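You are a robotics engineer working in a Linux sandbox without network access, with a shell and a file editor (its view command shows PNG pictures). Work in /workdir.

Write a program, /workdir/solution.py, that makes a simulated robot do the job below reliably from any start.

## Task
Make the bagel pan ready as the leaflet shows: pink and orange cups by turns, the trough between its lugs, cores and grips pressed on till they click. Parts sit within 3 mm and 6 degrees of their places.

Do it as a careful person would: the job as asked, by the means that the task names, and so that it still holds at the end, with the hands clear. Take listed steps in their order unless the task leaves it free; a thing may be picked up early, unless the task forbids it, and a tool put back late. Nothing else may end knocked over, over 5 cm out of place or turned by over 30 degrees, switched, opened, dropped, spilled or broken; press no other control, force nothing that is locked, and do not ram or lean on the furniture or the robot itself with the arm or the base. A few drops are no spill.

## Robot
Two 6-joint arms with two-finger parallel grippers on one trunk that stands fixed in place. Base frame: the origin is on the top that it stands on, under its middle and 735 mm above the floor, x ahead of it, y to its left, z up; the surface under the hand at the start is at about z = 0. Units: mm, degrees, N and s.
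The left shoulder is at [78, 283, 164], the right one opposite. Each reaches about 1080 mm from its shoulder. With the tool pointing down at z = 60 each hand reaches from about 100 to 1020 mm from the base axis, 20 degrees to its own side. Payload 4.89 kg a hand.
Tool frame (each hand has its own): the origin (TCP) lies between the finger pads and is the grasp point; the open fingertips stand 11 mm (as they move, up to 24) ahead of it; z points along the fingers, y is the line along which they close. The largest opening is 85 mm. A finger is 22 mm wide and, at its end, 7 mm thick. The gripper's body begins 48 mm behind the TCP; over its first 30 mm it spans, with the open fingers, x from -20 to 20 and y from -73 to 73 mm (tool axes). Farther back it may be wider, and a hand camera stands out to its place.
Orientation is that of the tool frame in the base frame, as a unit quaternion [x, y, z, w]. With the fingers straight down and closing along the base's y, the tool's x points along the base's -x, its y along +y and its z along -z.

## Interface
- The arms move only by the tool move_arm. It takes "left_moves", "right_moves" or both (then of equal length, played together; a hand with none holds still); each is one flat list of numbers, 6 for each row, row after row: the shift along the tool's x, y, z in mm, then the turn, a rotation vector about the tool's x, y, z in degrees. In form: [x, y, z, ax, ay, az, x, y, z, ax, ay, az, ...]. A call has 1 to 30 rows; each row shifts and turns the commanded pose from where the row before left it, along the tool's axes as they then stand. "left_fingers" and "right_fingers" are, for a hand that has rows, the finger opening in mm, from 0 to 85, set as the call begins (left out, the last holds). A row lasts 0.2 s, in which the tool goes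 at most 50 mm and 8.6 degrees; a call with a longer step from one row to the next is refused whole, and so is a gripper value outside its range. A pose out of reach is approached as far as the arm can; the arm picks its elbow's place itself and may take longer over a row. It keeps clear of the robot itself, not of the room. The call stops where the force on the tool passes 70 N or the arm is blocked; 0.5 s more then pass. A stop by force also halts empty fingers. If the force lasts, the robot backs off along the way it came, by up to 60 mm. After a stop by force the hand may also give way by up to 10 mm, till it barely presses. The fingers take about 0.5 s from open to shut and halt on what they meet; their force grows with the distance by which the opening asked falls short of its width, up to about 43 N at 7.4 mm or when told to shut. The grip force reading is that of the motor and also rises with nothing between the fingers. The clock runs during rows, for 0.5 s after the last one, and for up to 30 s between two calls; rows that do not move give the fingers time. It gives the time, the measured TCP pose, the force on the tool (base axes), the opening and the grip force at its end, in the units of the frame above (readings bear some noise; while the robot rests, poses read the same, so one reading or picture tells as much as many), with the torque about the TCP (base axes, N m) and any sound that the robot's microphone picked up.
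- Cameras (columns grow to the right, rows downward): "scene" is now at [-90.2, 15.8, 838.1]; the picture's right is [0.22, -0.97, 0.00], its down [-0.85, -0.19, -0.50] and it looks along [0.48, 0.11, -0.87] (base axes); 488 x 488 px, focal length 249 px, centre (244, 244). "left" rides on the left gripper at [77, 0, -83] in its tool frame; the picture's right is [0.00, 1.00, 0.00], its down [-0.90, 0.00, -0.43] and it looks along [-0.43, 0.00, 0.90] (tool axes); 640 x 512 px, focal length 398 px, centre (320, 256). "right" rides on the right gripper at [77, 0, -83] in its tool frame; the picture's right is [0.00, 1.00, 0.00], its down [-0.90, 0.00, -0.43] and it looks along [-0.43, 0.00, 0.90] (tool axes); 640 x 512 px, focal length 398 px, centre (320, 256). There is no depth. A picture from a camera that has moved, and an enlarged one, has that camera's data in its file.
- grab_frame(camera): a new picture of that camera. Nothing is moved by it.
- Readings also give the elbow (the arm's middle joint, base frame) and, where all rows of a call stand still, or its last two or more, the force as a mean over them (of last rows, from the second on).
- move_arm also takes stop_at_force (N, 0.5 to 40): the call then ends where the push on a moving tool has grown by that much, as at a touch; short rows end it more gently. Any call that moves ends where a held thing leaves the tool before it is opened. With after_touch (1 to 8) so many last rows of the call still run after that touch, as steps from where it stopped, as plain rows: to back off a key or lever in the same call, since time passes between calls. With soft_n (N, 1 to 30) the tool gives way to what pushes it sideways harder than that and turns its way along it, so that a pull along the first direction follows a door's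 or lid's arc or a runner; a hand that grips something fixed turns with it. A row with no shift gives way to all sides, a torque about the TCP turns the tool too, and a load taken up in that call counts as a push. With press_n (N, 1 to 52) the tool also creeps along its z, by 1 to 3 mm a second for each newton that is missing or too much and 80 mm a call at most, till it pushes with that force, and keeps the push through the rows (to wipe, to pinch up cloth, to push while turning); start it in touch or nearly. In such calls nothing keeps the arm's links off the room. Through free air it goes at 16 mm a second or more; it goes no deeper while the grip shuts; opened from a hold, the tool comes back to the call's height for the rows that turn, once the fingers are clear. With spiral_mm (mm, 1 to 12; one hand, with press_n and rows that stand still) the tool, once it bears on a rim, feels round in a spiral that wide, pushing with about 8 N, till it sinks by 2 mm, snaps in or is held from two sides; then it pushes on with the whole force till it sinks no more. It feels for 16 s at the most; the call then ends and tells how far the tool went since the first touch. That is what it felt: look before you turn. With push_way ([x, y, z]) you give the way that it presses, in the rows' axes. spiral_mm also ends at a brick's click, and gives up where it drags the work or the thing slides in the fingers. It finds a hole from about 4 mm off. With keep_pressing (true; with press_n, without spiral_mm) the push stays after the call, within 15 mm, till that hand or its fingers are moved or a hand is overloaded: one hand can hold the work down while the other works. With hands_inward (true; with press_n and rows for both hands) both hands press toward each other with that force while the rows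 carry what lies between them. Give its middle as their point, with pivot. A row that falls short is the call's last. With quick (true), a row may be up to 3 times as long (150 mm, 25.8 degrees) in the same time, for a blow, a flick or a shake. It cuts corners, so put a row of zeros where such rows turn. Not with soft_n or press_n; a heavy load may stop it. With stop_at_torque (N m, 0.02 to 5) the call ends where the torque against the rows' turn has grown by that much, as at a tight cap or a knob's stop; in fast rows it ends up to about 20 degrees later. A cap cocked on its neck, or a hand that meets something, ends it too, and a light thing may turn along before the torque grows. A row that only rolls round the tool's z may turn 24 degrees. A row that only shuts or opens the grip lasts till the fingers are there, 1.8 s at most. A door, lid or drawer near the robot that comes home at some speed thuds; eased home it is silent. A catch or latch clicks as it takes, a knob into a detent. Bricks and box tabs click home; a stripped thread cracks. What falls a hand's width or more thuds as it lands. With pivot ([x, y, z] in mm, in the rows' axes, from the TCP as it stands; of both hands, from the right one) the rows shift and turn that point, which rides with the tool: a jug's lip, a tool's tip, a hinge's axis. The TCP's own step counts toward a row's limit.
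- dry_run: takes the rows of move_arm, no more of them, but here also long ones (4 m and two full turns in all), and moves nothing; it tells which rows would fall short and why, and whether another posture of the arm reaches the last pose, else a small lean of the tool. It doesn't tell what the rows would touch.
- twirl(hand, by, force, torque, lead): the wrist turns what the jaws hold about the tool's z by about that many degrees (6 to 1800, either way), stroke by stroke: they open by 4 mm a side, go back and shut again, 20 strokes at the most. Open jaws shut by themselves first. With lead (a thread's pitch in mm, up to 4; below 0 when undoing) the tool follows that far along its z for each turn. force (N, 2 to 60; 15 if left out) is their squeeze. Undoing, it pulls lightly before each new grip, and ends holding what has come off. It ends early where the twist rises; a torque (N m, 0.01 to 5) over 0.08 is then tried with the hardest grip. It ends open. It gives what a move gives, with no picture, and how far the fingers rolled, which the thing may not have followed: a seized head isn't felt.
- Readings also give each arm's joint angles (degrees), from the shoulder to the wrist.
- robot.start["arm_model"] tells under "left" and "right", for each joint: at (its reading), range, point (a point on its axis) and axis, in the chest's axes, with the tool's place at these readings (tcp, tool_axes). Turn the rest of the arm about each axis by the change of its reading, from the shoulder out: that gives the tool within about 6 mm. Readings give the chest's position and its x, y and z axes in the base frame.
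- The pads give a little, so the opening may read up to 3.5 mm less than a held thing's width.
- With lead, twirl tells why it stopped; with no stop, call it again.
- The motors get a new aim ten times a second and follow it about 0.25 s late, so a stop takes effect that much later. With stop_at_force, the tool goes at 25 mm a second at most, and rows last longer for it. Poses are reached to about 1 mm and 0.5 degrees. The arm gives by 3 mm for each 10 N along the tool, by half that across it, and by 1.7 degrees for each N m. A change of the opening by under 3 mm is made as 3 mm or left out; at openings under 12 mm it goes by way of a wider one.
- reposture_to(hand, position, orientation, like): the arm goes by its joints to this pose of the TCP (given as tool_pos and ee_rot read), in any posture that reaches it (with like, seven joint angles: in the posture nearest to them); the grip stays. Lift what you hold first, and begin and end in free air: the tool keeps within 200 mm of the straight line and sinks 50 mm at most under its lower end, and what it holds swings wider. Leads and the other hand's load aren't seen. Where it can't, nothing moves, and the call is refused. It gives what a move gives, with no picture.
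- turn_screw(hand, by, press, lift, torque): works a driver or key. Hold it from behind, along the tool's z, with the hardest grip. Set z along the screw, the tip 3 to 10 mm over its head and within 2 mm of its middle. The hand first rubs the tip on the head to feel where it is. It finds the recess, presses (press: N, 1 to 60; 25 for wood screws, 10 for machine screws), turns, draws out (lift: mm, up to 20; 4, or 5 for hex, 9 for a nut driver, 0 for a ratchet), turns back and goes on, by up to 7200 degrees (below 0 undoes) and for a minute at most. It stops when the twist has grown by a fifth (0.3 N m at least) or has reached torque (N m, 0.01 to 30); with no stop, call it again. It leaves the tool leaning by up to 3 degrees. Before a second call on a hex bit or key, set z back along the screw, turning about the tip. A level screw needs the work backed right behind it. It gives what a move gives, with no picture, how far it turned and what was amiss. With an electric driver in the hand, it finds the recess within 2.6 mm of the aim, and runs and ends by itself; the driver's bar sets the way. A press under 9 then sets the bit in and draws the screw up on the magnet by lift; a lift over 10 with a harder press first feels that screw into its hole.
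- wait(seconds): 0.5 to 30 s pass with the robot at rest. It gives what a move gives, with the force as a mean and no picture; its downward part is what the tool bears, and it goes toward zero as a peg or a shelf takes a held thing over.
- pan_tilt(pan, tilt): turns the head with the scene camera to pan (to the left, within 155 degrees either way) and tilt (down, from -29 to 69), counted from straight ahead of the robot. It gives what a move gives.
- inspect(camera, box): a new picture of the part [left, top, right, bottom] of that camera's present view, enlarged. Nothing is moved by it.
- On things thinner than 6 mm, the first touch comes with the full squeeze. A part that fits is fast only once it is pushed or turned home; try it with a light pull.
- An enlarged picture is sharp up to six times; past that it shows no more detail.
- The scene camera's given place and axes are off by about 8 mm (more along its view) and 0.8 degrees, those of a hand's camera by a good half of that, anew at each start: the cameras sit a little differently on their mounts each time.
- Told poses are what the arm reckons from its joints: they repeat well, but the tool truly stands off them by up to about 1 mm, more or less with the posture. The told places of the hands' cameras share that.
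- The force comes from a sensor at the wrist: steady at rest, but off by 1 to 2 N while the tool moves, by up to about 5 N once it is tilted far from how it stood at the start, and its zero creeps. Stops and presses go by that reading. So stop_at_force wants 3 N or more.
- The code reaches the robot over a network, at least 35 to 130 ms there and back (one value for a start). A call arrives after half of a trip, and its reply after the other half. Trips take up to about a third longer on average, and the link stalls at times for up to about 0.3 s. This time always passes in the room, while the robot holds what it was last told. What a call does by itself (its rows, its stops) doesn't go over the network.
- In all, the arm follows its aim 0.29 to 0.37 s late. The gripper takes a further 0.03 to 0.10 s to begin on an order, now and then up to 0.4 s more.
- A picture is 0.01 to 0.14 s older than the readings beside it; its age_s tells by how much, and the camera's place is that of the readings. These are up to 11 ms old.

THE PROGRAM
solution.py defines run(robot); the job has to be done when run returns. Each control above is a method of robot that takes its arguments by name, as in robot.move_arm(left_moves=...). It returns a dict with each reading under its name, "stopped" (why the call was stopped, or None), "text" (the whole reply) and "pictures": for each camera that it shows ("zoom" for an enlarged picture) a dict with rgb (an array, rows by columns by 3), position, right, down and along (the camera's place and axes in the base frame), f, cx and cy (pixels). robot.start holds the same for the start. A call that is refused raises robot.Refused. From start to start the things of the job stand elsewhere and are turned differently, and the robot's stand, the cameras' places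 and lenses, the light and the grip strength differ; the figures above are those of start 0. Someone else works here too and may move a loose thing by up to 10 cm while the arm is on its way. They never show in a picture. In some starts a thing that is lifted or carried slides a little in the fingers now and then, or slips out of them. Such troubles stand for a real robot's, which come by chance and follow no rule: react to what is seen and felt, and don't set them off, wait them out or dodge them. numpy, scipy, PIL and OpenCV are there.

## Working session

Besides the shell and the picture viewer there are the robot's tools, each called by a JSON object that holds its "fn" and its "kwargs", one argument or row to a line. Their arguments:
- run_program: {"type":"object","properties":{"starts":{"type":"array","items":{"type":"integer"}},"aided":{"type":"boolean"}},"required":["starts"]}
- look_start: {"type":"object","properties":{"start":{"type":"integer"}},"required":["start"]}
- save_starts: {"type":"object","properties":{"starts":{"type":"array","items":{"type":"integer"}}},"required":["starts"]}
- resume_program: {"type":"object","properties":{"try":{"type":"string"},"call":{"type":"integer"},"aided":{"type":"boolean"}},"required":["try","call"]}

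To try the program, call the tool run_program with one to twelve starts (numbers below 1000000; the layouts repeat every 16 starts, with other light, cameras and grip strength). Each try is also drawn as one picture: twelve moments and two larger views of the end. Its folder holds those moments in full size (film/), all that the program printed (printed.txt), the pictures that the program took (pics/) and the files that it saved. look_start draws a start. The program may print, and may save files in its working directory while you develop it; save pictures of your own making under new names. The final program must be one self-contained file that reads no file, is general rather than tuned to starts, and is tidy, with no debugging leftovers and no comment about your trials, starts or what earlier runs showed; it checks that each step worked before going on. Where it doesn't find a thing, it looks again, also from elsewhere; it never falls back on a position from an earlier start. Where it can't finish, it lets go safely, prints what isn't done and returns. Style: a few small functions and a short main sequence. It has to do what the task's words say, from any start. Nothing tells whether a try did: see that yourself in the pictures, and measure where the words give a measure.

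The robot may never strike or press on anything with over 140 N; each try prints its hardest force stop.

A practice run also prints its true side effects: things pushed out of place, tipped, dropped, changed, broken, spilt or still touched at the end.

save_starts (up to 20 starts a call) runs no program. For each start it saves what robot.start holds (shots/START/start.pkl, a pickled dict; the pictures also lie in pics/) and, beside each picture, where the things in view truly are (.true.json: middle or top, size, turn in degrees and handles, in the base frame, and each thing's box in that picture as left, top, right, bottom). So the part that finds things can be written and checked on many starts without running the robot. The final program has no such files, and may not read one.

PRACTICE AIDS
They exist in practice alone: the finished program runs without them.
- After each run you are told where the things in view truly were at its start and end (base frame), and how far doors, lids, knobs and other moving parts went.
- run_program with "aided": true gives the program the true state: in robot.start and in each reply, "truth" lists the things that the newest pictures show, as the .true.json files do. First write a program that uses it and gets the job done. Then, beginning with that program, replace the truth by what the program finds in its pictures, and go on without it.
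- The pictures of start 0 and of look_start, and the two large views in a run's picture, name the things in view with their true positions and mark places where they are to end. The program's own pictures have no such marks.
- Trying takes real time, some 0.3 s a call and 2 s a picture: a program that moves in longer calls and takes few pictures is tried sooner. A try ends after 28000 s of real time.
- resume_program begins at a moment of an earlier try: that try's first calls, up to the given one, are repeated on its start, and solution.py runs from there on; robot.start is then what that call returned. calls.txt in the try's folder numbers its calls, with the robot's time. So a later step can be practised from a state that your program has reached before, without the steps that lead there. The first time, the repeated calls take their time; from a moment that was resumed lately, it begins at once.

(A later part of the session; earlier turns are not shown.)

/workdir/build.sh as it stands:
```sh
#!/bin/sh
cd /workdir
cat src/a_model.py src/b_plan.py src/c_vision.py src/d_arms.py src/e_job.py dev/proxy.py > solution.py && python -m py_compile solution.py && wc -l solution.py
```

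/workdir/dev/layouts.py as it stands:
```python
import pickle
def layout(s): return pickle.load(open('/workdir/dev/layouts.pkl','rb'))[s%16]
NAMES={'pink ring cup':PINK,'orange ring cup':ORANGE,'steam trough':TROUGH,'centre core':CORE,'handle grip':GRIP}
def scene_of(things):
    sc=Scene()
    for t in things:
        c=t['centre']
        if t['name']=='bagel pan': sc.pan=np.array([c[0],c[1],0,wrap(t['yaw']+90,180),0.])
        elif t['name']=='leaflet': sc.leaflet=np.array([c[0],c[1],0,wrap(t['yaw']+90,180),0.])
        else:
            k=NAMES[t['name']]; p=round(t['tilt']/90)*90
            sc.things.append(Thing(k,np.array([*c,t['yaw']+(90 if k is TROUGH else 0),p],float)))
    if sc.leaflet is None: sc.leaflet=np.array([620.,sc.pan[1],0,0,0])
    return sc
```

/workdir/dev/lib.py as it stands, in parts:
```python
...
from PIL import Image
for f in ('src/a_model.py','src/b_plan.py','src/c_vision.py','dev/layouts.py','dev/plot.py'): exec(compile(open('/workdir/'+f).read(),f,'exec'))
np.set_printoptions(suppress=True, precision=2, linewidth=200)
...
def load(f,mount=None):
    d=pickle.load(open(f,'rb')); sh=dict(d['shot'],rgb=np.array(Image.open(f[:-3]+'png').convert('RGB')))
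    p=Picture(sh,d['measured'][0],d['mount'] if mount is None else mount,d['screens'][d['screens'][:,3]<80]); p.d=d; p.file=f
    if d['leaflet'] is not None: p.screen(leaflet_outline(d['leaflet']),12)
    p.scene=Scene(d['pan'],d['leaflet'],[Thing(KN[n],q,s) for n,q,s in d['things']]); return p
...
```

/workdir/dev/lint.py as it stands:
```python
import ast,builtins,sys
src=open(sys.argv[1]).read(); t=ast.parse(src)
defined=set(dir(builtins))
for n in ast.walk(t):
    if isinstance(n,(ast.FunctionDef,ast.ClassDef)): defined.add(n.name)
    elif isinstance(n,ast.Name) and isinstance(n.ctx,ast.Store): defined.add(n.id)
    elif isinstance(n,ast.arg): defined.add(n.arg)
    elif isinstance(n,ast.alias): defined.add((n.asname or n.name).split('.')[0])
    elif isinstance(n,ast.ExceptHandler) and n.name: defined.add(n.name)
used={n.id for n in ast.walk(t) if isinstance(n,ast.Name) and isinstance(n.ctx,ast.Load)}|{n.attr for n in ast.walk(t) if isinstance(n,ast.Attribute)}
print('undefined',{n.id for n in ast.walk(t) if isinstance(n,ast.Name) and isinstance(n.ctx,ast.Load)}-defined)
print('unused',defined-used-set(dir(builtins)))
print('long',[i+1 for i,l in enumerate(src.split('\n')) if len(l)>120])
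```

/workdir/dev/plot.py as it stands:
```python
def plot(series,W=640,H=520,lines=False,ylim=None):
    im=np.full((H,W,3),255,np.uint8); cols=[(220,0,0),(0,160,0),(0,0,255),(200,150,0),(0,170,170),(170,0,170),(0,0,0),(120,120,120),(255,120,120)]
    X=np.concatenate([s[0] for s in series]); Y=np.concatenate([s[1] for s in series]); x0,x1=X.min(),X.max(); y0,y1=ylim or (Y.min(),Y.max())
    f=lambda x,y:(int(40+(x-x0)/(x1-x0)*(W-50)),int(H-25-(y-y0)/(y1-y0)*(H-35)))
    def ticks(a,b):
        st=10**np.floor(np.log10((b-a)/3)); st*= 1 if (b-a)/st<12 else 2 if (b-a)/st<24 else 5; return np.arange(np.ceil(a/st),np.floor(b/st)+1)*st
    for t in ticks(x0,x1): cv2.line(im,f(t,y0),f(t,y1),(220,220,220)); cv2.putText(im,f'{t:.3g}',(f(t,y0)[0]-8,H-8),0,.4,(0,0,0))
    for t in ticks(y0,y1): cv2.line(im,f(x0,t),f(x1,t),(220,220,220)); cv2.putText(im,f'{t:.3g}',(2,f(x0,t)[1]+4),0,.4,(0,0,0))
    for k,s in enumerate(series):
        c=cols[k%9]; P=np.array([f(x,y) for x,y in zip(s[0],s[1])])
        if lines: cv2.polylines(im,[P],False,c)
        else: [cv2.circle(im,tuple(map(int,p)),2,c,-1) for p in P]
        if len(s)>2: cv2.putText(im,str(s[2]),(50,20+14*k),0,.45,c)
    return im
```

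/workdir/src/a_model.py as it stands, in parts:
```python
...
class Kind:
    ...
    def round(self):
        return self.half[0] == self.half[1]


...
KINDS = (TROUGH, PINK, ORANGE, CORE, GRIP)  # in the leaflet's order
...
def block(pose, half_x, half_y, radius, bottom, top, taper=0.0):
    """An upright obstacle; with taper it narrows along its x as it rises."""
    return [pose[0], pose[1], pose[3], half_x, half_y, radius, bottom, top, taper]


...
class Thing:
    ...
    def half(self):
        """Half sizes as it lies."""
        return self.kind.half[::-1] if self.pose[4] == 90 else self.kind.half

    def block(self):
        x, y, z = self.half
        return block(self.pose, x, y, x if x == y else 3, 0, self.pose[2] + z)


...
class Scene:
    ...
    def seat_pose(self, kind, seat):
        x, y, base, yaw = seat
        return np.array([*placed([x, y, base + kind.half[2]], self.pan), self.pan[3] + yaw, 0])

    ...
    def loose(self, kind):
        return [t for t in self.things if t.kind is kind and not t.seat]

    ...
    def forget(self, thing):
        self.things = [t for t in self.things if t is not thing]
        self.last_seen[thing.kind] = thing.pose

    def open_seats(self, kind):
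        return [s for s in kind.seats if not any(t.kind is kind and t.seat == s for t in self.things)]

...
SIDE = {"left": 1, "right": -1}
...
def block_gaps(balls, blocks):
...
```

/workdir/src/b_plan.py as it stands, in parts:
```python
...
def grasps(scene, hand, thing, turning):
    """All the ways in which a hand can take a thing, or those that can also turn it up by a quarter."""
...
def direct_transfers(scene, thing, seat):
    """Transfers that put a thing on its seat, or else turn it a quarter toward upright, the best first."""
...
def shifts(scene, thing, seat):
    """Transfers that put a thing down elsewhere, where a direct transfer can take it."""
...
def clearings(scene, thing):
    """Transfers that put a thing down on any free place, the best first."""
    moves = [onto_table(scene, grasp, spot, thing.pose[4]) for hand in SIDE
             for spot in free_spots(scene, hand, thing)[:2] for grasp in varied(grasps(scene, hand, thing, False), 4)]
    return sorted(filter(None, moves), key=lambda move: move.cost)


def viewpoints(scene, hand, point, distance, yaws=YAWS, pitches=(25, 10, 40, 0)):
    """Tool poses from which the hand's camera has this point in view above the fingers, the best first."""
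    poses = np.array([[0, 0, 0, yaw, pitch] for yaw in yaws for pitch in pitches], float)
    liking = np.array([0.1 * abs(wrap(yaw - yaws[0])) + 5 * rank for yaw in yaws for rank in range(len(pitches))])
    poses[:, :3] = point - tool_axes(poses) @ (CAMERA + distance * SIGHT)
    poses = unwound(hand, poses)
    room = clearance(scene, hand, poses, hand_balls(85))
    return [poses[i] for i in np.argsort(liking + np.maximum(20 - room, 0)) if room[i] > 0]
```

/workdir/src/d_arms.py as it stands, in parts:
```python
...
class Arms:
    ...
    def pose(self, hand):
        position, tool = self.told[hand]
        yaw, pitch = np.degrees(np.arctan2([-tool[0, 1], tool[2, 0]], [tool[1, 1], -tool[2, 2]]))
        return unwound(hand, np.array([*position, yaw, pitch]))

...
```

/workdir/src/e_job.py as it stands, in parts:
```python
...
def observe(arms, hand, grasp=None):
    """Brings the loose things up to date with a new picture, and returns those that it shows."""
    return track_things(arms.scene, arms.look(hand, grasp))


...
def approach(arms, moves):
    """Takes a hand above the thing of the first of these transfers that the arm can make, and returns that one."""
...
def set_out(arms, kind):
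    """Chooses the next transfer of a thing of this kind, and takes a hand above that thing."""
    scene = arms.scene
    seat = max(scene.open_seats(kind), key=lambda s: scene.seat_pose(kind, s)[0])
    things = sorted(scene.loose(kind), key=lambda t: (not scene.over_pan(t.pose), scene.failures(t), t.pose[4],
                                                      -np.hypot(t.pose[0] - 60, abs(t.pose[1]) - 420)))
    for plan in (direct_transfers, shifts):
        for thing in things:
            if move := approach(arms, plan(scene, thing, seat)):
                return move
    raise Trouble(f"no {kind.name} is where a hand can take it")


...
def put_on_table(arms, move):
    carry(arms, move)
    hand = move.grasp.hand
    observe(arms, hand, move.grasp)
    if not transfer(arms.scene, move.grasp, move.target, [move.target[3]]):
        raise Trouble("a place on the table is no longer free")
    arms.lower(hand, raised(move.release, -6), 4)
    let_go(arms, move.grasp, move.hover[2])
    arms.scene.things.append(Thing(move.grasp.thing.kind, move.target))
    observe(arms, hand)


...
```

```bash
cd /workdir && cat > dev/t9.py <<'E'
exec(open('/workdir/dev/lib.py').read())
def log(*a): print(*a)
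for f in sys.argv[1:]:
    p=load(f); sc=p.scene; kind=next(filter(sc.open_seats,KINDS)); print(f,kind.name,[(t.kind.name[0],t.pose.round().tolist()) for t in sc.things if not t.seat])
    seat=max(sc.open_seats(kind), key=lambda s: sc.seat_pose(kind, s)[0])
    for th in sc.loose(kind):
        print(' thing',th.pose)
        for h in SIDE:
            gs=grasps(sc,h,th,False); print('   ',h,len(gs),[(g.pose.round().tolist(),g.width,round(g.cost)) for g in gs[:3]])
        print('   direct',len(direct_transfers(sc,th,seat)),'shift',next(shifts(sc,th,seat),None) is not None)
E
python3 dev/t9.py runs/027_start54/p079.pkl runs/027_start48/p069.pkl
```

```text
runs/027_start54/p079.pkl trough [('p', [393.0, 427.0, 12.0, 2.0, 0.0]), ('o', [312.0, 338.0, 12.0, 1.0, 0.0]), ('o', [498.0, 418.0, 12.0, 0.0, 0.0]), ('g', [502.0, -169.0, 13.0, -94.0, 0.0]), ('p', [151.0, 308.0, 12.0, -0.0, 0.0]), ('o', [196.0, 405.0, 12.0, -2.0, 0.0]), ('c', [170.0, 2.0, 10.0, -70.0, 90.0]), ('c', [291.0, -129.0, 17.0, 1.0, 0.0]), ('c', [303.0, -198.0, 17.0, -2.0, 0.0]), ('c', [353.0, -178.0, 17.0, 1.0, 0.0]), ('c', [426.0, -255.0, 17.0, -1.0, 0.0]), ('g', [527.0, -253.0, 13.0, -88.0, 0.0]), ('c', [222.0, -173.0, 10.0, 96.0, 90.0]), ('p', [480.0, 322.0, 12.0, -1.0, 0.0]), ('t', [345.0, -350.0, 12.0, 90.0, 0.0]), ('t', [309.0, -351.0, 12.0, -90.0, 0.0])]
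 thing [ 345. -350.   12.   90.    0.]
    left 0 []
    right 0 []
   direct 0 shift False
 thing [ 309.31 -350.74   12.    -90.41    0.  ]
    left 0 []
    right 0 []
   direct 0 shift False
runs/027_start48/p069.pkl trough [('p', [383.0, 472.0, 12.0, 3.0, 0.0]), ('p', [425.0, 326.0, 12.0, 7.0, 0.0]), ('o', [558.0, 446.0, 12.0, -3.0, 0.0]), ('c', [469.0, 1.0, 17.0, -5.0, 0.0]), ('p', [205.0, 333.0, 12.0, -1.0, 0.0]), ('o', [302.0, 466.0, 12.0, -2.0, 0.0]), ('c', [212.0, -107.0, 10.0, 176.0, 90.0]), ('c', [304.0, -104.0, 17.0, 2.0, 0.0]), ('o', [292.0, 346.0, 12.0, -0.0, 0.0]), ('c', [344.0, -125.0, 17.0, -5.0, 0.0]), ('g', [566.0, -137.0, 13.0, -69.0, 0.0]), ('g', [575.0, -196.0, 13.0, 82.0, 0.0]), ('c', [183.0, -250.0, 17.0, -2.0, 0.0]), ('c', [286.0, -178.0, 17.0, 3.0, 0.0]), ('t', [359.0, 40.0, 16.0, -12.0, 0.0])]
 thing [359.46  39.89  16.   -11.64   0.  ]
    left 0 []
    right 0 []
   direct 0 shift False
```

```bash
cd /workdir && python3 - <<'E'
def sub(f,a,b):
    s=open(f).read(); assert s.count(a)==1,(f,a,s.count(a)); open(f,'w').write(s.replace(a,b))
J='src/e_job.py'; B='src/b_plan.py'
sub(J,'''    for plan in (direct_transfers, shifts):
        for thing in things:
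            if move := approach(arms, plan(scene, thing, seat)):
                return move
''','''    for plan in (direct_transfers, shifts, making_room):
        for thing in things:
            if move := approach(arms, plan(scene, thing, seat)):
                return move
    for thing in things:
        scene.forget(thing)
''')
sub(J,'''    arms.scene.things.append(Thing(move.grasp.thing.kind, move.target))
    observe(arms, hand)
''','''    thing = Thing(move.grasp.thing.kind, move.target)
    arms.scene.things.append(thing)
    if thing not in observe(arms, hand):
        arms.scene.forget(thing)
''')
sub(B,'''def viewpoints(''','''def making_room(scene, thing, _):
    """Transfers that take a loose neighbour away from a thing."""
    for other in scene.things:
        if other is not thing and not other.seat and block_gaps(np.array([[*other.pose[:3], max(other.half[:2])]]),
                                                                [thing.block()]) < 18:
            yield from clearings(scene, other)[:3]


def viewpoints(''')
E
cat > dev/t10.py <<'E'
# Monte Carlo over moved things: is there always a plan?
exec(open('/workdir/dev/lib.py').read())
print(open('/workdir/dev/layouts.py').read()[:1500])
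E
python3 dev/t10.py; ls dev; cat dev/t1.py 2>/dev/null | head -50
```

```text
import pickle
def layout(s): return pickle.load(open('/workdir/dev/layouts.pkl','rb'))[s%16]
NAMES={'pink ring cup':PINK,'orange ring cup':ORANGE,'steam trough':TROUGH,'centre core':CORE,'handle grip':GRIP}
def scene_of(things):
    sc=Scene()
    for t in things:
        c=t['centre']
        if t['name']=='bagel pan': sc.pan=np.array([c[0],c[1],0,wrap(t['yaw']+90,180),0.])
        elif t['name']=='leaflet': sc.leaflet=np.array([c[0],c[1],0,wrap(t['yaw']+90,180),0.])
        else:
            k=NAMES[t['name']]; p=round(t['tilt']/90)*90
            sc.things.append(Thing(k,np.array([*c,t['yaw']+(90 if k is TROUGH else 0),p],float)))
    if sc.leaflet is None: sc.leaflet=np.array([620.,sc.pan[1],0,0,0])
    return sc

ba.py
base.py
cal.pkl
cal2.pkl
col.pkl
collect.py
det.pkl
e1.py
e2.py
e3.py
e4.py
e5.py
e6.py
e7.py
e8.py
e9.py
g1.py
g2.py
k1.py
k2.py
kin.py
layouts.pkl
layouts.py
lg.sh
lib.py
lint.py
m1.py
mktruth.py
noise.py
plot.py
proxy.py
resume.py
slips.py
summ.sh
t10.py
t2.py
t3.py
t4.py
t5.py
t6.py
t7.py
t8.py
t9.py
t_plan.py
tri.py
v0.py
v1.py
v10.py
v11.py
v12.py
v13.py
v14.py
v15.py
v16.py
v17.py
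v2.py
v3.py
v4.py
v5.py
v6.py
v7.py
v8.py
v9.py
x_cup.py
x_cups.py
x_drop.py
x_foot.py
x_resume.py
x_room.py
```

```bash
cd /workdir && ./build.sh && python3 dev/lint.py solution.py; wc -l src/* dev/proxy.py; cat src/a_model.py
```

```text
1464 solution.py
undefined set()
unused {'__init__', '_', '__getattr__'}
long [946, 1095, 1115, 1359, 1363, 1434, 1447, 1448, 1455, 1456, 1459]
  301 src/a_model.py
  267 src/b_plan.py
  380 src/c_vision.py
  130 src/d_arms.py
  348 src/e_job.py
   38 dev/proxy.py
 1464 total
"""Makes the bagel pan ready: trough, pink and orange cups by turns, cores, grips.

Lengths are in mm and angles in degrees. A pose is (x, y, z, yaw, pitch), of a tool or of the middle of a thing.
"""
from contextlib import suppress
from dataclasses import dataclass, field, replace

import cv2
import numpy as np
from scipy.ndimage import gaussian_filter1d
from scipy.spatial.transform import Rotation


class Trouble(Exception):
    """A step did not work; the text says why."""


# ---------------------------------------------------------------- the things of the job

UP = np.array([0.0, 0.0, 1.0])
PAN_FLOOR, RIM_TOP, PIN_TOP, TAB_TOP = 4.0, 12.0, 24.0, 40.0
PINS = [(x, y) for x in (60, -60) for y in (88, 0, -88)]
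TABS = [(0, 146.5), (0, -146.5)]
LEAFLET = (96.5, 210.0, 265.0)  # half depth, half width and height of the tent
CARRY = 54.0  # all that lies on the table or sits on the pan is lower than this


def ring(half_x, half_y, radius, z, steps=7):
    """Points round a level rectangle with rounded corners."""
    turn = (np.linspace(0, 1, steps) + np.arange(4)[:, None]) * np.pi / 2
    x = np.array([[1], [-1], [-1], [1]]) * (half_x - radius) + radius * np.cos(turn)
    y = np.array([[1], [1], [-1], [-1]]) * (half_y - radius) + radius * np.sin(turn)
    return np.column_stack([x.ravel(), y.ravel(), np.full(x.size, z)])


def lathe(*profile, steps=9):
    return np.vstack([ring(r, r, r, z, steps) for r, z in profile])


WOOD, CREAM, GREY, ROSE, RUST, TEAL, SCREENED, SHINY = range(8)
# The logarithms of red and of blue over green, less those of the wood, and the mix of colours that shows an edge best.
HUES = np.array([[0, 0], [-0.13, 0.15], [-0.185, 0.28], [0.33, 0.48], [0.62, -0.3], [-0.85, 0.2]], np.float32)
CONTRASTS = {CREAM: (-0.6, 0.6, 0.6), GREY: (-1, 0, 1), ROSE: (0.6, -1, 0.4), RUST: (0.6, -1, 0.4),
             TEAL: (-0.6, 1, -0.4), SHINY: (0.1, 0.1, 0.1)}


@dataclass(eq=False)
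class Kind:
    name: str
    hue: int
    half: tuple  # half sizes; z is up when it is fitted
    outline: np.ndarray  # points whose hull is its silhouette
    pitches: tuple  # the ways in which it can rest
    hold: float  # height above its base at which the pads take it
    seats: list  # x, y, height of its base and yaw, in the pan's frame
    entry: float  # how far above its seat it may first meet the pan
    caught: float  # how far above its seat it stops at most once the seat has caught it
    push: float  # force with which it is slid onto its seat
    gives: float = 0.0  # how far the fingers may sink into it
    clicks: bool = False

    @property
    def round(self):
        return self.half[0] == self.half[1]


PAN_OUTLINE = ring(103.8, 144.8, 18, 10.2)
CUP = ((31.5, 31.5, 12), lathe((23.6, -12), (31.2, 9), (31.8, 10.2), (31.2, 11.5), (30, 12), steps=13), (0, 180), 21)
TROUGH = Kind("trough", GREY, (14, 60, 12), ring(13.8, 59.8, 5, 12), (0,), 19, [(0, 0, PAN_FLOOR, 0)], 7, 1.8, 4)
PINK = Kind("pink cup", ROSE, *CUP, [(*p, PAN_FLOOR, 0) for p in PINS[1::2]], 20, 19.2, 3, 25)
ORANGE = Kind("orange cup", RUST, *CUP, [(*p, PAN_FLOOR, 0) for p in PINS[::2]], 20, 19.2, 3, 25)
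CORE = Kind("core", CREAM, (9.5, 9.5, 17), lathe((9.5, -17), (9.5, 0), (9, 11.3), (7.5, 15.1), (4.1, 17.1), steps=7),
            (0, 90), 25, [(*p, 8.3, 0) for p in PINS], 16, 8, 8, clicks=True)
GRIP = Kind("grip", TEAL, (9, 31, 13),
            np.vstack([ring(4.8 + r, 26.8 + r, r, s * (8.8 + h), 4)
                       for r, h in ((4, 0), (3.5, 2), (2, 3.5), (0, 4)) for s in (1, -1)]),
            (0, 90, 180), 19, [(*p, 22, 90) for p in TABS], 18, 9, 8, clicks=True)
KINDS = (TROUGH, PINK, ORANGE, CORE, GRIP)  # in the leaflet's order


def wrap(angle, period=360):
    return (angle + period / 2) % period - period / 2


def axes(poses):
    """The axes of a thing at these poses, as columns."""
    yaw, pitch = np.radians(poses[..., 3]), np.radians(poses[..., 4])
    x = np.stack([np.cos(yaw) * np.cos(pitch), np.sin(yaw) * np.cos(pitch), -np.sin(pitch)], -1)
    y = np.stack([-np.sin(yaw), np.cos(yaw), 0 * yaw], -1)
    return np.stack([x, y, np.cross(x, y)], -1)


def tool_axes(poses):
    """The axes of a tool at these poses: pitch 0 points down, and more pitch lifts the camera's side."""
    return axes(poses) * [-1, 1, -1]


def placed(points, pose):
    return np.asarray(points) @ axes(pose).T + pose[:3]


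def raised(poses, height):
    return poses + np.array([0, 0, height, 0, 0])


def length(start, end):
    """How far apart two poses are, with turns counted in."""
    return np.linalg.norm((end - start) * [1, 1, 1, 1.5, 2], axis=-1)


def block(pose, half_x, half_y, radius, bottom, top, taper=0.0):
    """An upright obstacle; with taper it narrows along its x as it rises."""
    return [pose[0], pose[1], pose[3], half_x, half_y, radius, bottom, top, taper]


@dataclass(eq=False)
class Thing:
    kind: Kind
    pose: np.ndarray  # pitch 0 is upright, 90 on its side, 180 upside down
    seat: tuple = None

    @property
    def half(self):
        """Half sizes as it lies."""
        return self.kind.half[::-1] if self.pose[4] == 90 else self.kind.half

    def block(self):
        x, y, z = self.half
        return block(self.pose, x, y, x if x == y else 3, 0, self.pose[2] + z)


@dataclass
class Scene:
    """What is known to be on the table."""
    pan: np.ndarray = None
    leaflet: np.ndarray = None
    things: list = field(default_factory=list)
    failed: list = field(default_factory=list)  # tool poses from which a pick came to nothing
    blocked: list = field(default_factory=list)  # hands and tool poses at which an arm met something
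    last_seen: dict = field(default_factory=dict)  # for a kind, where a thing of it went missing

    def seat_pose(self, kind, seat):
        x, y, base, yaw = seat
        return np.array([*placed([x, y, base + kind.half[2]], self.pan), self.pan[3] + yaw, 0])

    def move_pan(self, pose):
        """Takes the pan, which looks the same from both sides, and what sits on it to be at this pose."""
        if self.pan is not None:
            pose[3] = self.pan[3] + wrap(pose[3] - self.pan[3], 180)
        self.pan = pose
        for thing in self.things:
            if thing.seat:
                thing.pose = self.seat_pose(thing.kind, thing.seat)

    def loose(self, kind):
        return [t for t in self.things if t.kind is kind and not t.seat]

    def failures(self, thing):
        return sum(np.linalg.norm(pose[:2] - thing.pose[:2]) < 25 for pose in self.failed)

    def forget(self, thing):
        self.things = [t for t in self.things if t is not thing]
        self.last_seen[thing.kind] = thing.pose

    def open_seats(self, kind):
        return [s for s in kind.seats if not any(t.kind is kind and t.seat == s for t in self.things)]

    def lacks(self, kind):
        return len(self.loose(kind)) < len(self.open_seats(kind))

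    def over_pan(self, point, margin=0.0):
        return self.pan is not None and (abs((point[:3] - self.pan[:3]) @ axes(self.pan))[:2]
                                         < np.array([104, 145]) + margin).all()

    def tall_blocks(self):
        """The head's mast, the leaflet, the walls behind and beside it, and the window's sill and frame."""
        blocks = [block(np.zeros(5), 54, 54, 54, 0, 44), block(np.zeros(5), 88, 27, 5, 85, 110)]
        if self.leaflet is not None:
            depth, width, height = LEAFLET
            x, y = self.leaflet[:2]
            blocks += [block(self.leaflet, depth + 4, width + 4, 0, 0, height + 4, depth / height),
                       block([x + 600, y, 0, 0], 500, 2000, 0, 0, 2000),
                       block([x, y + 1100, 0, 0], 2000, 500, 0, 0, 2000),
                       block([x + 535, y - 1180, 0, 0], 500, 1000, 0, 190, 270),
                       block([x + 570, y - 1180, 0, 0], 500, 1000, 0, 190, 2000)]
        return blocks

    def low_blocks(self, without=()):
        """The pan and the parts."""
        def on_pan(x, y):
            return [*placed([x, y, 0], self.pan), self.pan[3]]
        return ([block(self.pan, 104, 145, 18, 0, PAN_FLOOR)]
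                + [block(on_pan(100 * side, 0), 5, 140, 5, 0, RIM_TOP) for side in (1, -1)]
                + [block(on_pan(0, 141 * side), 99, 5, 5, 0, RIM_TOP) for side in (1, -1)]
                + [block(on_pan(*p), 3, 3, 3, 0, PIN_TOP) for p in PINS]
                + [block(on_pan(*p), 24, 2, 0, 0, TAB_TOP) for p in TABS]
                + [t.block() for t in self.things if t not in without])


# ---------------------------------------------------------------- the robot's shape

SIDE = {"left": 1, "right": -1}
OTHER = {"left": "right", "right": "left"}
PARKED = {hand: np.array([370.0, 370 * side, 300, 0, 0]) for hand, side in SIDE.items()}
FEET = [block([60, 420 * side, 0, 0], 101, 101, 101, 0, 130) for side in SIDE.values()]  # with the robot's margin
POLE = np.array([[*p, 18] for p in np.linspace([8, 0, 50], [-90, 0, 830], 32)])
# Balls (x, y, z, radius) in the tool's frame; those of a finger count from its tip and its pad's face.
FINGER = np.array([[-7.5, 3.3, -4, 4.5], [7.5, 3.3, -4, 4.5], [0, 3.3, -4, 4.5], [-4, 6.5, -13, 8.5],
                   [4, 6.5, -13, 8.5], [-4, 6.5, -26, 8.5], [4, 6.5, -26, 8.5], [-5, 19, -49, 14],
                   [5, 19, -49, 14], [-8, 6, -50, 14], [8, 6, -50, 14]])
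HAND = np.array([[0, 50, -58, 25], [0, -50, -58, 25], [0, 22, -78, 30], [0, -22, -78, 30], [82, 0, -93, 24],
                 [55, 0, -102, 20], [-43, 0, -90, 22], [-43, 0, -106, 22], [0, 0, -118, 45], [0, 0, -155, 45],
                 [0, 0, -195, 48], [0, 0, -250, 64]])


def fingertip(opening):
    """How far the fingertips stand ahead of the TCP."""
    return 24.3 - 0.957 * (57.15 - np.sqrt(57.15 ** 2 - max(opening / 2 - 5.1, 0) ** 2))


def hand_balls(*openings):
    finger = np.vstack([FINGER + [0, opening / 2, fingertip(opening), 0] for opening in openings])
    return np.vstack([finger, finger * [1, -1, 1, 1], HAND])


def in_base(balls, poses):
    centres = balls[:, :3] @ tool_axes(poses).transpose(0, 2, 1) + poses[:, None, :3]
    return np.concatenate([centres, np.broadcast_to(balls[:, 3:], (len(poses), len(balls), 1))], -1)


def chain(start, end, count, radius):
    centres = np.linspace(start, end, count, axis=1)
    return np.concatenate([centres, np.full((*centres.shape[:2], 1), radius)], -1)


def arm_balls(hand, poses):
    """Balls of the wrist, the forearm and the root of an arm at these tool poses, and how far its joints are
    from their limits."""
    side, tool = SIDE[hand], tool_axes(poses)
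    base = np.broadcast_to([60.0, 420 * side, 164], (len(poses), 3))
    wrist = poses[:, :3] - 242 * tool[..., 2]
    x, y, _ = (wrist - base).T
    heading = np.arctan2(y, x) + side * np.arcsin(np.minimum(134 / np.hypot(x, y), 1))
    ahead = np.column_stack([np.cos(heading), np.sin(heading), 0 * heading])
    inward = side * np.cross(ahead, UP)
    link = side * np.cross(inward, tool[..., 2])
    link /= np.linalg.norm(link, axis=1, keepdims=True)
    forearm = wrist - 100 * link - 127 * inward
    out, high = ((forearm - base) * ahead).sum(1), forearm[:, 2] - 164
    span = np.hypot(out, high)
    lift = np.arctan2(high, out) + np.arccos(np.clip((425 ** 2 + span ** 2 - 392 ** 2) / (850 * span), -1, 1))
    elbow = base + 425 * (np.cos(lift)[:, None] * ahead + np.sin(lift)[:, None] * UP)
    roll = np.degrees(np.arccos(np.clip(-(link * tool[..., 0]).sum(1), -1, 1)))
    slack = np.min([span - 175, 790 - span, out, 164 - roll, 160 - abs(np.degrees(heading))], 0)
    root = [chain(base - 60 * UP, base, 2, 63), chain(base + 75 * inward, base + 145 * inward, 2, 63),
            chain(base + 138 * inward, elbow + 138 * inward, 8, 55)[:, 1:]]
    return (chain(wrist, wrist - 110 * link, 3, 50)[:, 1:],
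            np.concatenate([chain(elbow, forearm, 7, 55), chain(forearm, forearm + 127 * inward, 3, 50)[:, 1:2]], 1),
            np.concatenate(root, 1), slack)


def all_balls(hand, pose, opening=85):
    *arm, _ = arm_balls(hand, pose[None])
    return np.concatenate([in_base(hand_balls(opening), pose[None]), *arm], 1)[0]


def ball_gaps(balls, others):
    apart = balls[..., :, None, :3] - others[..., None, :, :3]
    return (np.linalg.norm(apart, axis=-1) - balls[..., :, None, 3] - others[..., None, :, 3]).min((-1, -2))


def block_gaps(balls, blocks):
    x, y, yaw, half_x, half_y, radius, bottom, top, taper = np.array(blocks, float).T
    dx, dy, z = balls[..., :1] - x, balls[..., 1:2] - y, balls[..., 2:3]
    cos, sin = np.cos(np.radians(yaw)), np.sin(np.radians(yaw))
    u = (abs(dx * cos + dy * sin) - half_x + radius + taper * np.minimum(z, top)) / np.hypot(1, taper)
    v = abs(dy * cos - dx * sin) - half_y + radius

    def outside(a, b):
        return np.hypot(np.maximum(a, 0), np.maximum(b, 0)) + np.minimum(np.maximum(a, b), 0)
    return (outside(outside(u, v) - radius, np.maximum(bottom - z, z - top)) - balls[..., 3:]).min((-1, -2))


def clearance(scene, hand, poses, balls, floor=CARRY - 4):
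    """Room left at each tool pose, with these balls on the tool; below 0 the pose will not do."""
    wrist, forearm, root, slack = arm_balls(hand, poses)
    end = np.concatenate([in_base(balls, poses), wrist], 1)
    moving = np.concatenate([end, forearm], 1)
    other = all_balls(OTHER[hand], PARKED[OTHER[hand]])
    return np.min([slack, (moving[..., 2] - moving[..., 3]).min(1) - floor, ball_gaps(end, root) - 10,
                   block_gaps(end, FEET), ball_gaps(moving, POLE) - 18, ball_gaps(moving, other) - 25,
                   block_gaps(moving, scene.tall_blocks()),
                   *(length(poses, pose) - 35 for arm, pose in scene.blocked if arm == hand)], 0)


def unwound(hand, poses):
    """The same poses, with each yaw in the range through which the wrist can roll."""
    x, y, _ = (poses[..., :3] - 242 * tool_axes(poses)[..., 2] - [60, 420 * SIDE[hand], 0]).T
    heading = np.degrees(np.arctan2(y, x) + SIDE[hand] * np.arcsin(np.minimum(134 / np.hypot(x, y), 1)))
    return np.concatenate([poses[..., :3], (heading + wrap(poses[..., 3] - heading))[..., None], poses[..., 4:]], -1)
```

```bash
cd /workdir && cat src/b_plan.py
```

```text
# ---------------------------------------------------------------- planning

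YAWS = wrap(np.arange(0.0, 360, 15))
PITCHES = (0, 10, -10, 20, -20, 30, -30, 40, 50)
CAMERA, SIGHT = np.array([77, 0, -83]), np.array([-0.31, 0, 0.95])  # in the tool's frame
TURNING_PITCHES = (-35, 55, -40, 50, -30, 60)


def line(start, end, step=45.0, turn=7.5):
    """Poses from start to end, evenly spaced."""
    change = end - start
    count = max(np.linalg.norm(change[:3]) / step, np.linalg.norm(change[3:]) / turn, 1)
    return np.linspace(start, end, int(np.ceil(count)) + 1)


def routes(scene, hand, start, goal, balls):
    """Ways from start to goal that stay clear of everything, the short ones first."""
    least = min(0, clearance(scene, hand, np.array([start, goal]), balls).min()) - 1

    def free(a, b):
        return clearance(scene, hand, line(a, b, 15, 6), balls).min() >= least

    if free(start, goal):
        yield [goal]
    chance = np.random.default_rng(0)
    spread = chance.normal(size=(600, 5)) * [90, 90, 70, 35, 15] * chance.uniform(0.2, 1.6, (600, 1))
    spread[:, 2] = abs(spread[:, 2])
    vias = start + chance.uniform(0, 1, (600, 5)) * (goal - start) + spread
    vias = vias[(clearance(scene, hand, vias, balls) > 3) & (abs(vias[:, 4]) < 60)]
    leaving, arriving = [], []
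    for via in vias[np.argsort(length(start, vias) + length(vias, goal))][:200]:
        leaves, arrives = free(start, via), free(via, goal)
        if leaves and arrives:
            yield [via, goal]
        elif leaves:
            leaving.append(via)
            yield from ([via, b, goal] for b in arriving[:6] if free(via, b))
        elif arrives:
            arriving.append(via)
            yield from ([a, via, goal] for a in leaving[:6] if free(a, via))


@dataclass(eq=False)
class Grasp:
    hand: str
    thing: Thing
    pose: np.ndarray
    width: float
    cost: float = 0.0

    @property
    def middle(self):
        """The thing's middle in the tool's frame."""
        return (self.thing.pose[:3] - self.pose[:3]) @ tool_axes(self.pose)

    @property
    def above(self):
        return raised(self.pose, CARRY)

    def outline(self, pose):
        """The thing's outline when the tool has this pose."""
        held = (placed(self.thing.kind.outline, self.thing.pose) - self.pose[:3]) @ tool_axes(self.pose)
        return held @ tool_axes(pose).T + pose[:3]

    def balls(self):
        """The hand with the thing in it."""
        radius = min(self.thing.kind.half)
        grid = np.stack(np.meshgrid([-1, 1], [-1, 0, 1], [-1, 1]), -1).reshape(-1, 3)
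        inner = np.unique(grid * (np.array(self.thing.kind.half) - radius), axis=0)
        centres = (placed(inner, self.thing.pose) - self.pose[:3]) @ tool_axes(self.pose)
        return np.vstack([hand_balls(self.width), np.column_stack([centres, np.full(len(centres), radius)])])


@dataclass(eq=False)
class Transfer:
    """One pick and place: onto a seat, or else onto the table."""
    grasp: Grasp
    release: np.ndarray  # of the tool
    target: np.ndarray  # of the thing
    seat: tuple
    cost: float

    @property
    def hover(self):
        return raised(self.release, CARRY - (self.seat[2] if self.seat else 0))


def cramped(thing):
    """Whether a thing lies so near the foot of an arm that closed fingers are kept from going there."""
    return block_gaps(np.array([[*thing.pose[:3], 0]]), FEET) < 22


def wide(thing, width):
    """Opening with which the fingers come down on a thing; wide open, they stand back and astride the foot."""
    return 85 if cramped(thing) else width + 11


def loosened(width):
    """Opening with which the fingers leave a thing."""
    return width + 7


def grasp_pose(thing, yaw, pitch, width, short):
    """Where the tool takes a thing; a leaning tool takes it so many mm short of its middle."""
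    pose = np.array([*thing.pose[:3], yaw, pitch])
    point = tool_axes(pose)[:, 2]
    lowest = 3 - 9 * point[2] + 11 * abs(np.sin(np.radians(pitch)))
    pose[2] += max(thing.kind.hold if thing.pose[4] != 90 else 0, lowest) - thing.half[2]
    pose[:2] += short * np.sign(pitch) * np.array([np.cos(np.radians(yaw)), np.sin(np.radians(yaw))])
    pose[:3] += point * (9 - fingertip(width))
    return pose


def landing_costs(scene, hand, poses, openings, rise, blocks):
    """How ill each pose suits for coming down on it from rise above; infinite where it will not do."""
    balls = hand_balls(*np.linspace(*openings, 2 + int(openings[0] - openings[1]) // 20))
    room = clearance(scene, hand, poses, hand_balls(openings[0]), 0)
    costs, good = np.full(len(poses), np.inf), room > 0
    if good.any():
        low = poses[good]
        near = block_gaps(in_base(balls, low), blocks)
        above = np.min([clearance(scene, hand, raised(low, rise * part), hand_balls(openings[0]), -50)
                        for part in (0, 0.5, 1)], 0)
        costs[good] = np.where((near > 0) & (above > 0), 4 * np.maximum(10 - near, 0) + np.maximum(25 - above, 0)
                               + 4 * np.maximum(6 - above, 0), np.inf)
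    return costs


def grasps(scene, hand, thing, turning):
    """All the ways in which a hand can take a thing, or those that can also turn it up by a quarter."""
    x, y, _ = thing.half
    if turning:
        ways = [(180 * (pitch < 0), pitch, 2 * y) for pitch in TURNING_PITCHES]
    elif x == y:
        ways = [(yaw - thing.pose[3], pitch, 2 * y) for yaw in YAWS for pitch in PITCHES]
    else:
        ways = [(turn, pitch, 2 * (x if turn % 180 else y)) for turn in (0, 90, 180, 270) for pitch in PITCHES]
    found = []
    for width, shy in [(w, shy) for shy in (0, 6) for w in {w for *_, w in ways if w < 70}]:
        if shy and (turning or found and min(grasp.cost for grasp in found) < 60):
            break
        poses = unwound(hand, np.array([grasp_pose(thing, thing.pose[3] + turn, pitch, width,
                                                   max(17.5 - x, 0) if turning else shy * (abs(pitch) >= 30))
                                        for turn, pitch, w in ways if w == width]))
        costs = landing_costs(scene, hand, poses, (wide(thing, width), width), CARRY, scene.low_blocks([thing]))
        costs += (0 if turning else abs(poses[:, 4]) + 10 * (poses[:, 4] < 0)) + 15 * (width > 2 * min(x, y))
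        costs += 0.05 * abs(poses[:, 3]) + 40 * (thing.pose[1] * SIDE[hand] < -100) + shy
        costs += sum(60 * (length(poses, pose) < 25) for pose in scene.failed)
        found += [Grasp(hand, thing, pose, width, cost) for pose, cost in zip(poses, costs) if cost < np.inf]
    return sorted(found, key=lambda grasp: grasp.cost)


def release_poses(grasp, target, yaws):
    """The tool's poses at which a grasped thing is at the target, with each of these yaws."""
    pitch = grasp.pose[4] - (grasp.thing.pose[4] - target[4]) * np.sign(grasp.pose[4])
    poses = np.array([[0, 0, 0, grasp.pose[3] + yaw - grasp.thing.pose[3], pitch] for yaw in yaws])
    poses[:, :3] = target[:3] - tool_axes(poses) @ grasp.middle
    return unwound(grasp.hand, poses)


def transfer(scene, grasp, target, yaws, seat=None):
    """The best way to bring a grasped thing to a target with one of these yaws, or None."""
    thing, hand, poses = grasp.thing, grasp.hand, release_poses(grasp, target, yaws)
    around = [t for t in scene.things if t is thing or seat and t.seat and t.seat[:2] == seat[:2]]
    costs = landing_costs(scene, hand, poses, (loosened(grasp.width), grasp.width), CARRY - (seat[2] if seat else 0),
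                          scene.low_blocks(around))
    costs += 0.05 * abs(poses[:, 3]) + 0.05 * abs(poses[:, 3] - grasp.pose[3])
    best = np.argmin(costs)
    if costs[best] < np.inf:
        return Transfer(grasp, poses[best], np.array([*target[:3], yaws[best], target[4]]), seat,
                        grasp.cost + costs[best])
    return None


def varied(options, count):
    """The first few grasps, with no more than two of a sort."""
    sorts, kept = [], []
    for grasp in options:
        sort = (grasp.pose[4], grasp.width)
        if sorts.count(sort) < 2:
            sorts.append(sort)
            kept.append(grasp)
    return kept[:count]


def onto_seat(scene, grasp, seat):
    target = scene.seat_pose(grasp.thing.kind, seat)
    return transfer(scene, grasp, target, YAWS if grasp.thing.kind.round else target[3] + np.array([0, 180]), seat)


def free_spots(scene, hand, thing):
    """Places on the table with room all round, in easy reach of the hand, the nearest first."""
    spots = np.array([[x, y * SIDE[hand], 10, max(thing.kind.half)]
                      for x in range(170, 620, 25) for y in range(-100, 520, 25)], float)
    room = block_gaps(spots[:, None], scene.low_blocks([thing]))
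    far = block_gaps(spots[:, None], scene.tall_blocks() + FEET)
    reach = np.hypot(spots[:, 0] - 60, spots[:, 1] - 420 * SIDE[hand])
    costs = (np.linalg.norm(spots[:, :2] - thing.pose[:2], axis=1) + 8 * np.maximum(45 - room, 0)
             + 2 * np.maximum(290 - reach, 0) + 2 * np.maximum(100 - far, 0))
    kept = []
    for spot in spots[np.argsort(costs)][(np.minimum(room, far) > 20)[np.argsort(costs)], :2]:
        if all(np.linalg.norm(spot - other) > 60 for other in kept):
            kept.append(spot)
    return kept[:6]


def onto_table(scene, grasp, spot, pitch):
    target = np.array([*spot, grasp.thing.kind.half[0 if pitch == 90 else 2], 0, pitch])
    move = transfer(scene, grasp, target, YAWS)
    return move and replace(move, cost=move.cost + 0.1 * np.linalg.norm(spot - grasp.thing.pose[:2]))


def direct_transfers(scene, thing, seat):
    """Transfers that put a thing on its seat, or else turn it a quarter toward upright, the best first."""
    moves = []
    for hand in sorted(SIDE, key=lambda h: -SIDE[h] * thing.pose[1]):
        if moves and min(move.cost for move in moves) < 60:
            break
        options = grasps(scene, hand, thing, thing.pose[4] > 0)
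        if thing.pose[4] == 0:
            moves += filter(None, (onto_seat(scene, grasp, seat) for grasp in varied(options, 12)))
        elif options:
            moves += filter(None, (onto_table(scene, grasp, spot, thing.pose[4] - 90)
                                   for spot in free_spots(scene, hand, thing) for grasp in options[:4]))
    return sorted(moves, key=lambda move: move.cost)


def shifts(scene, thing, seat):
    """Transfers that put a thing down elsewhere, where a direct transfer can take it."""
    for hand in sorted(SIDE, key=lambda h: -SIDE[h] * thing.pose[1]):
        options = varied(grasps(scene, hand, thing, False), 3)
        for spot in free_spots(scene, hand, thing) if options else []:
            target = np.array([*spot, thing.half[2], 0, thing.pose[4]])
            for yaw in (0, 45, -45, 90, -90, 135, -135, 180):
                for move in filter(None, (transfer(scene, grasp, target, [yaw]) for grasp in options)):
                    after = replace(thing, pose=move.target)
                    if direct_transfers(replace(scene, things=[after if t is thing else t for t in scene.things]),
                                        after, seat):
                        yield move
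                    break


def clearings(scene, thing):
    """Transfers that put a thing down on any free place, the best first."""
    moves = [onto_table(scene, grasp, spot, thing.pose[4]) for hand in SIDE
             for spot in free_spots(scene, hand, thing)[:2] for grasp in varied(grasps(scene, hand, thing, False), 4)]
    return sorted(filter(None, moves), key=lambda move: move.cost)


def making_room(scene, thing, _):
    """Transfers that take a loose neighbour away from a thing."""
    for other in scene.things:
        if other is not thing and not other.seat and block_gaps(np.array([[*other.pose[:3], max(other.half[:2])]]),
                                                                [thing.block()]) < 18:
            yield from clearings(scene, other)[:3]


def viewpoints(scene, hand, point, distance, yaws=YAWS, pitches=(25, 10, 40, 0)):
    """Tool poses from which the hand's camera has this point in view above the fingers, the best first."""
    poses = np.array([[0, 0, 0, yaw, pitch] for yaw in yaws for pitch in pitches], float)
    liking = np.array([0.1 * abs(wrap(yaw - yaws[0])) + 5 * rank for yaw in yaws for rank in range(len(pitches))])
    poses[:, :3] = point - tool_axes(poses) @ (CAMERA + distance * SIGHT)
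    poses = unwound(hand, poses)
    room = clearance(scene, hand, poses, hand_balls(85))
    return [poses[i] for i in np.argsort(liking + np.maximum(20 - room, 0)) if room[i] > 0]
```

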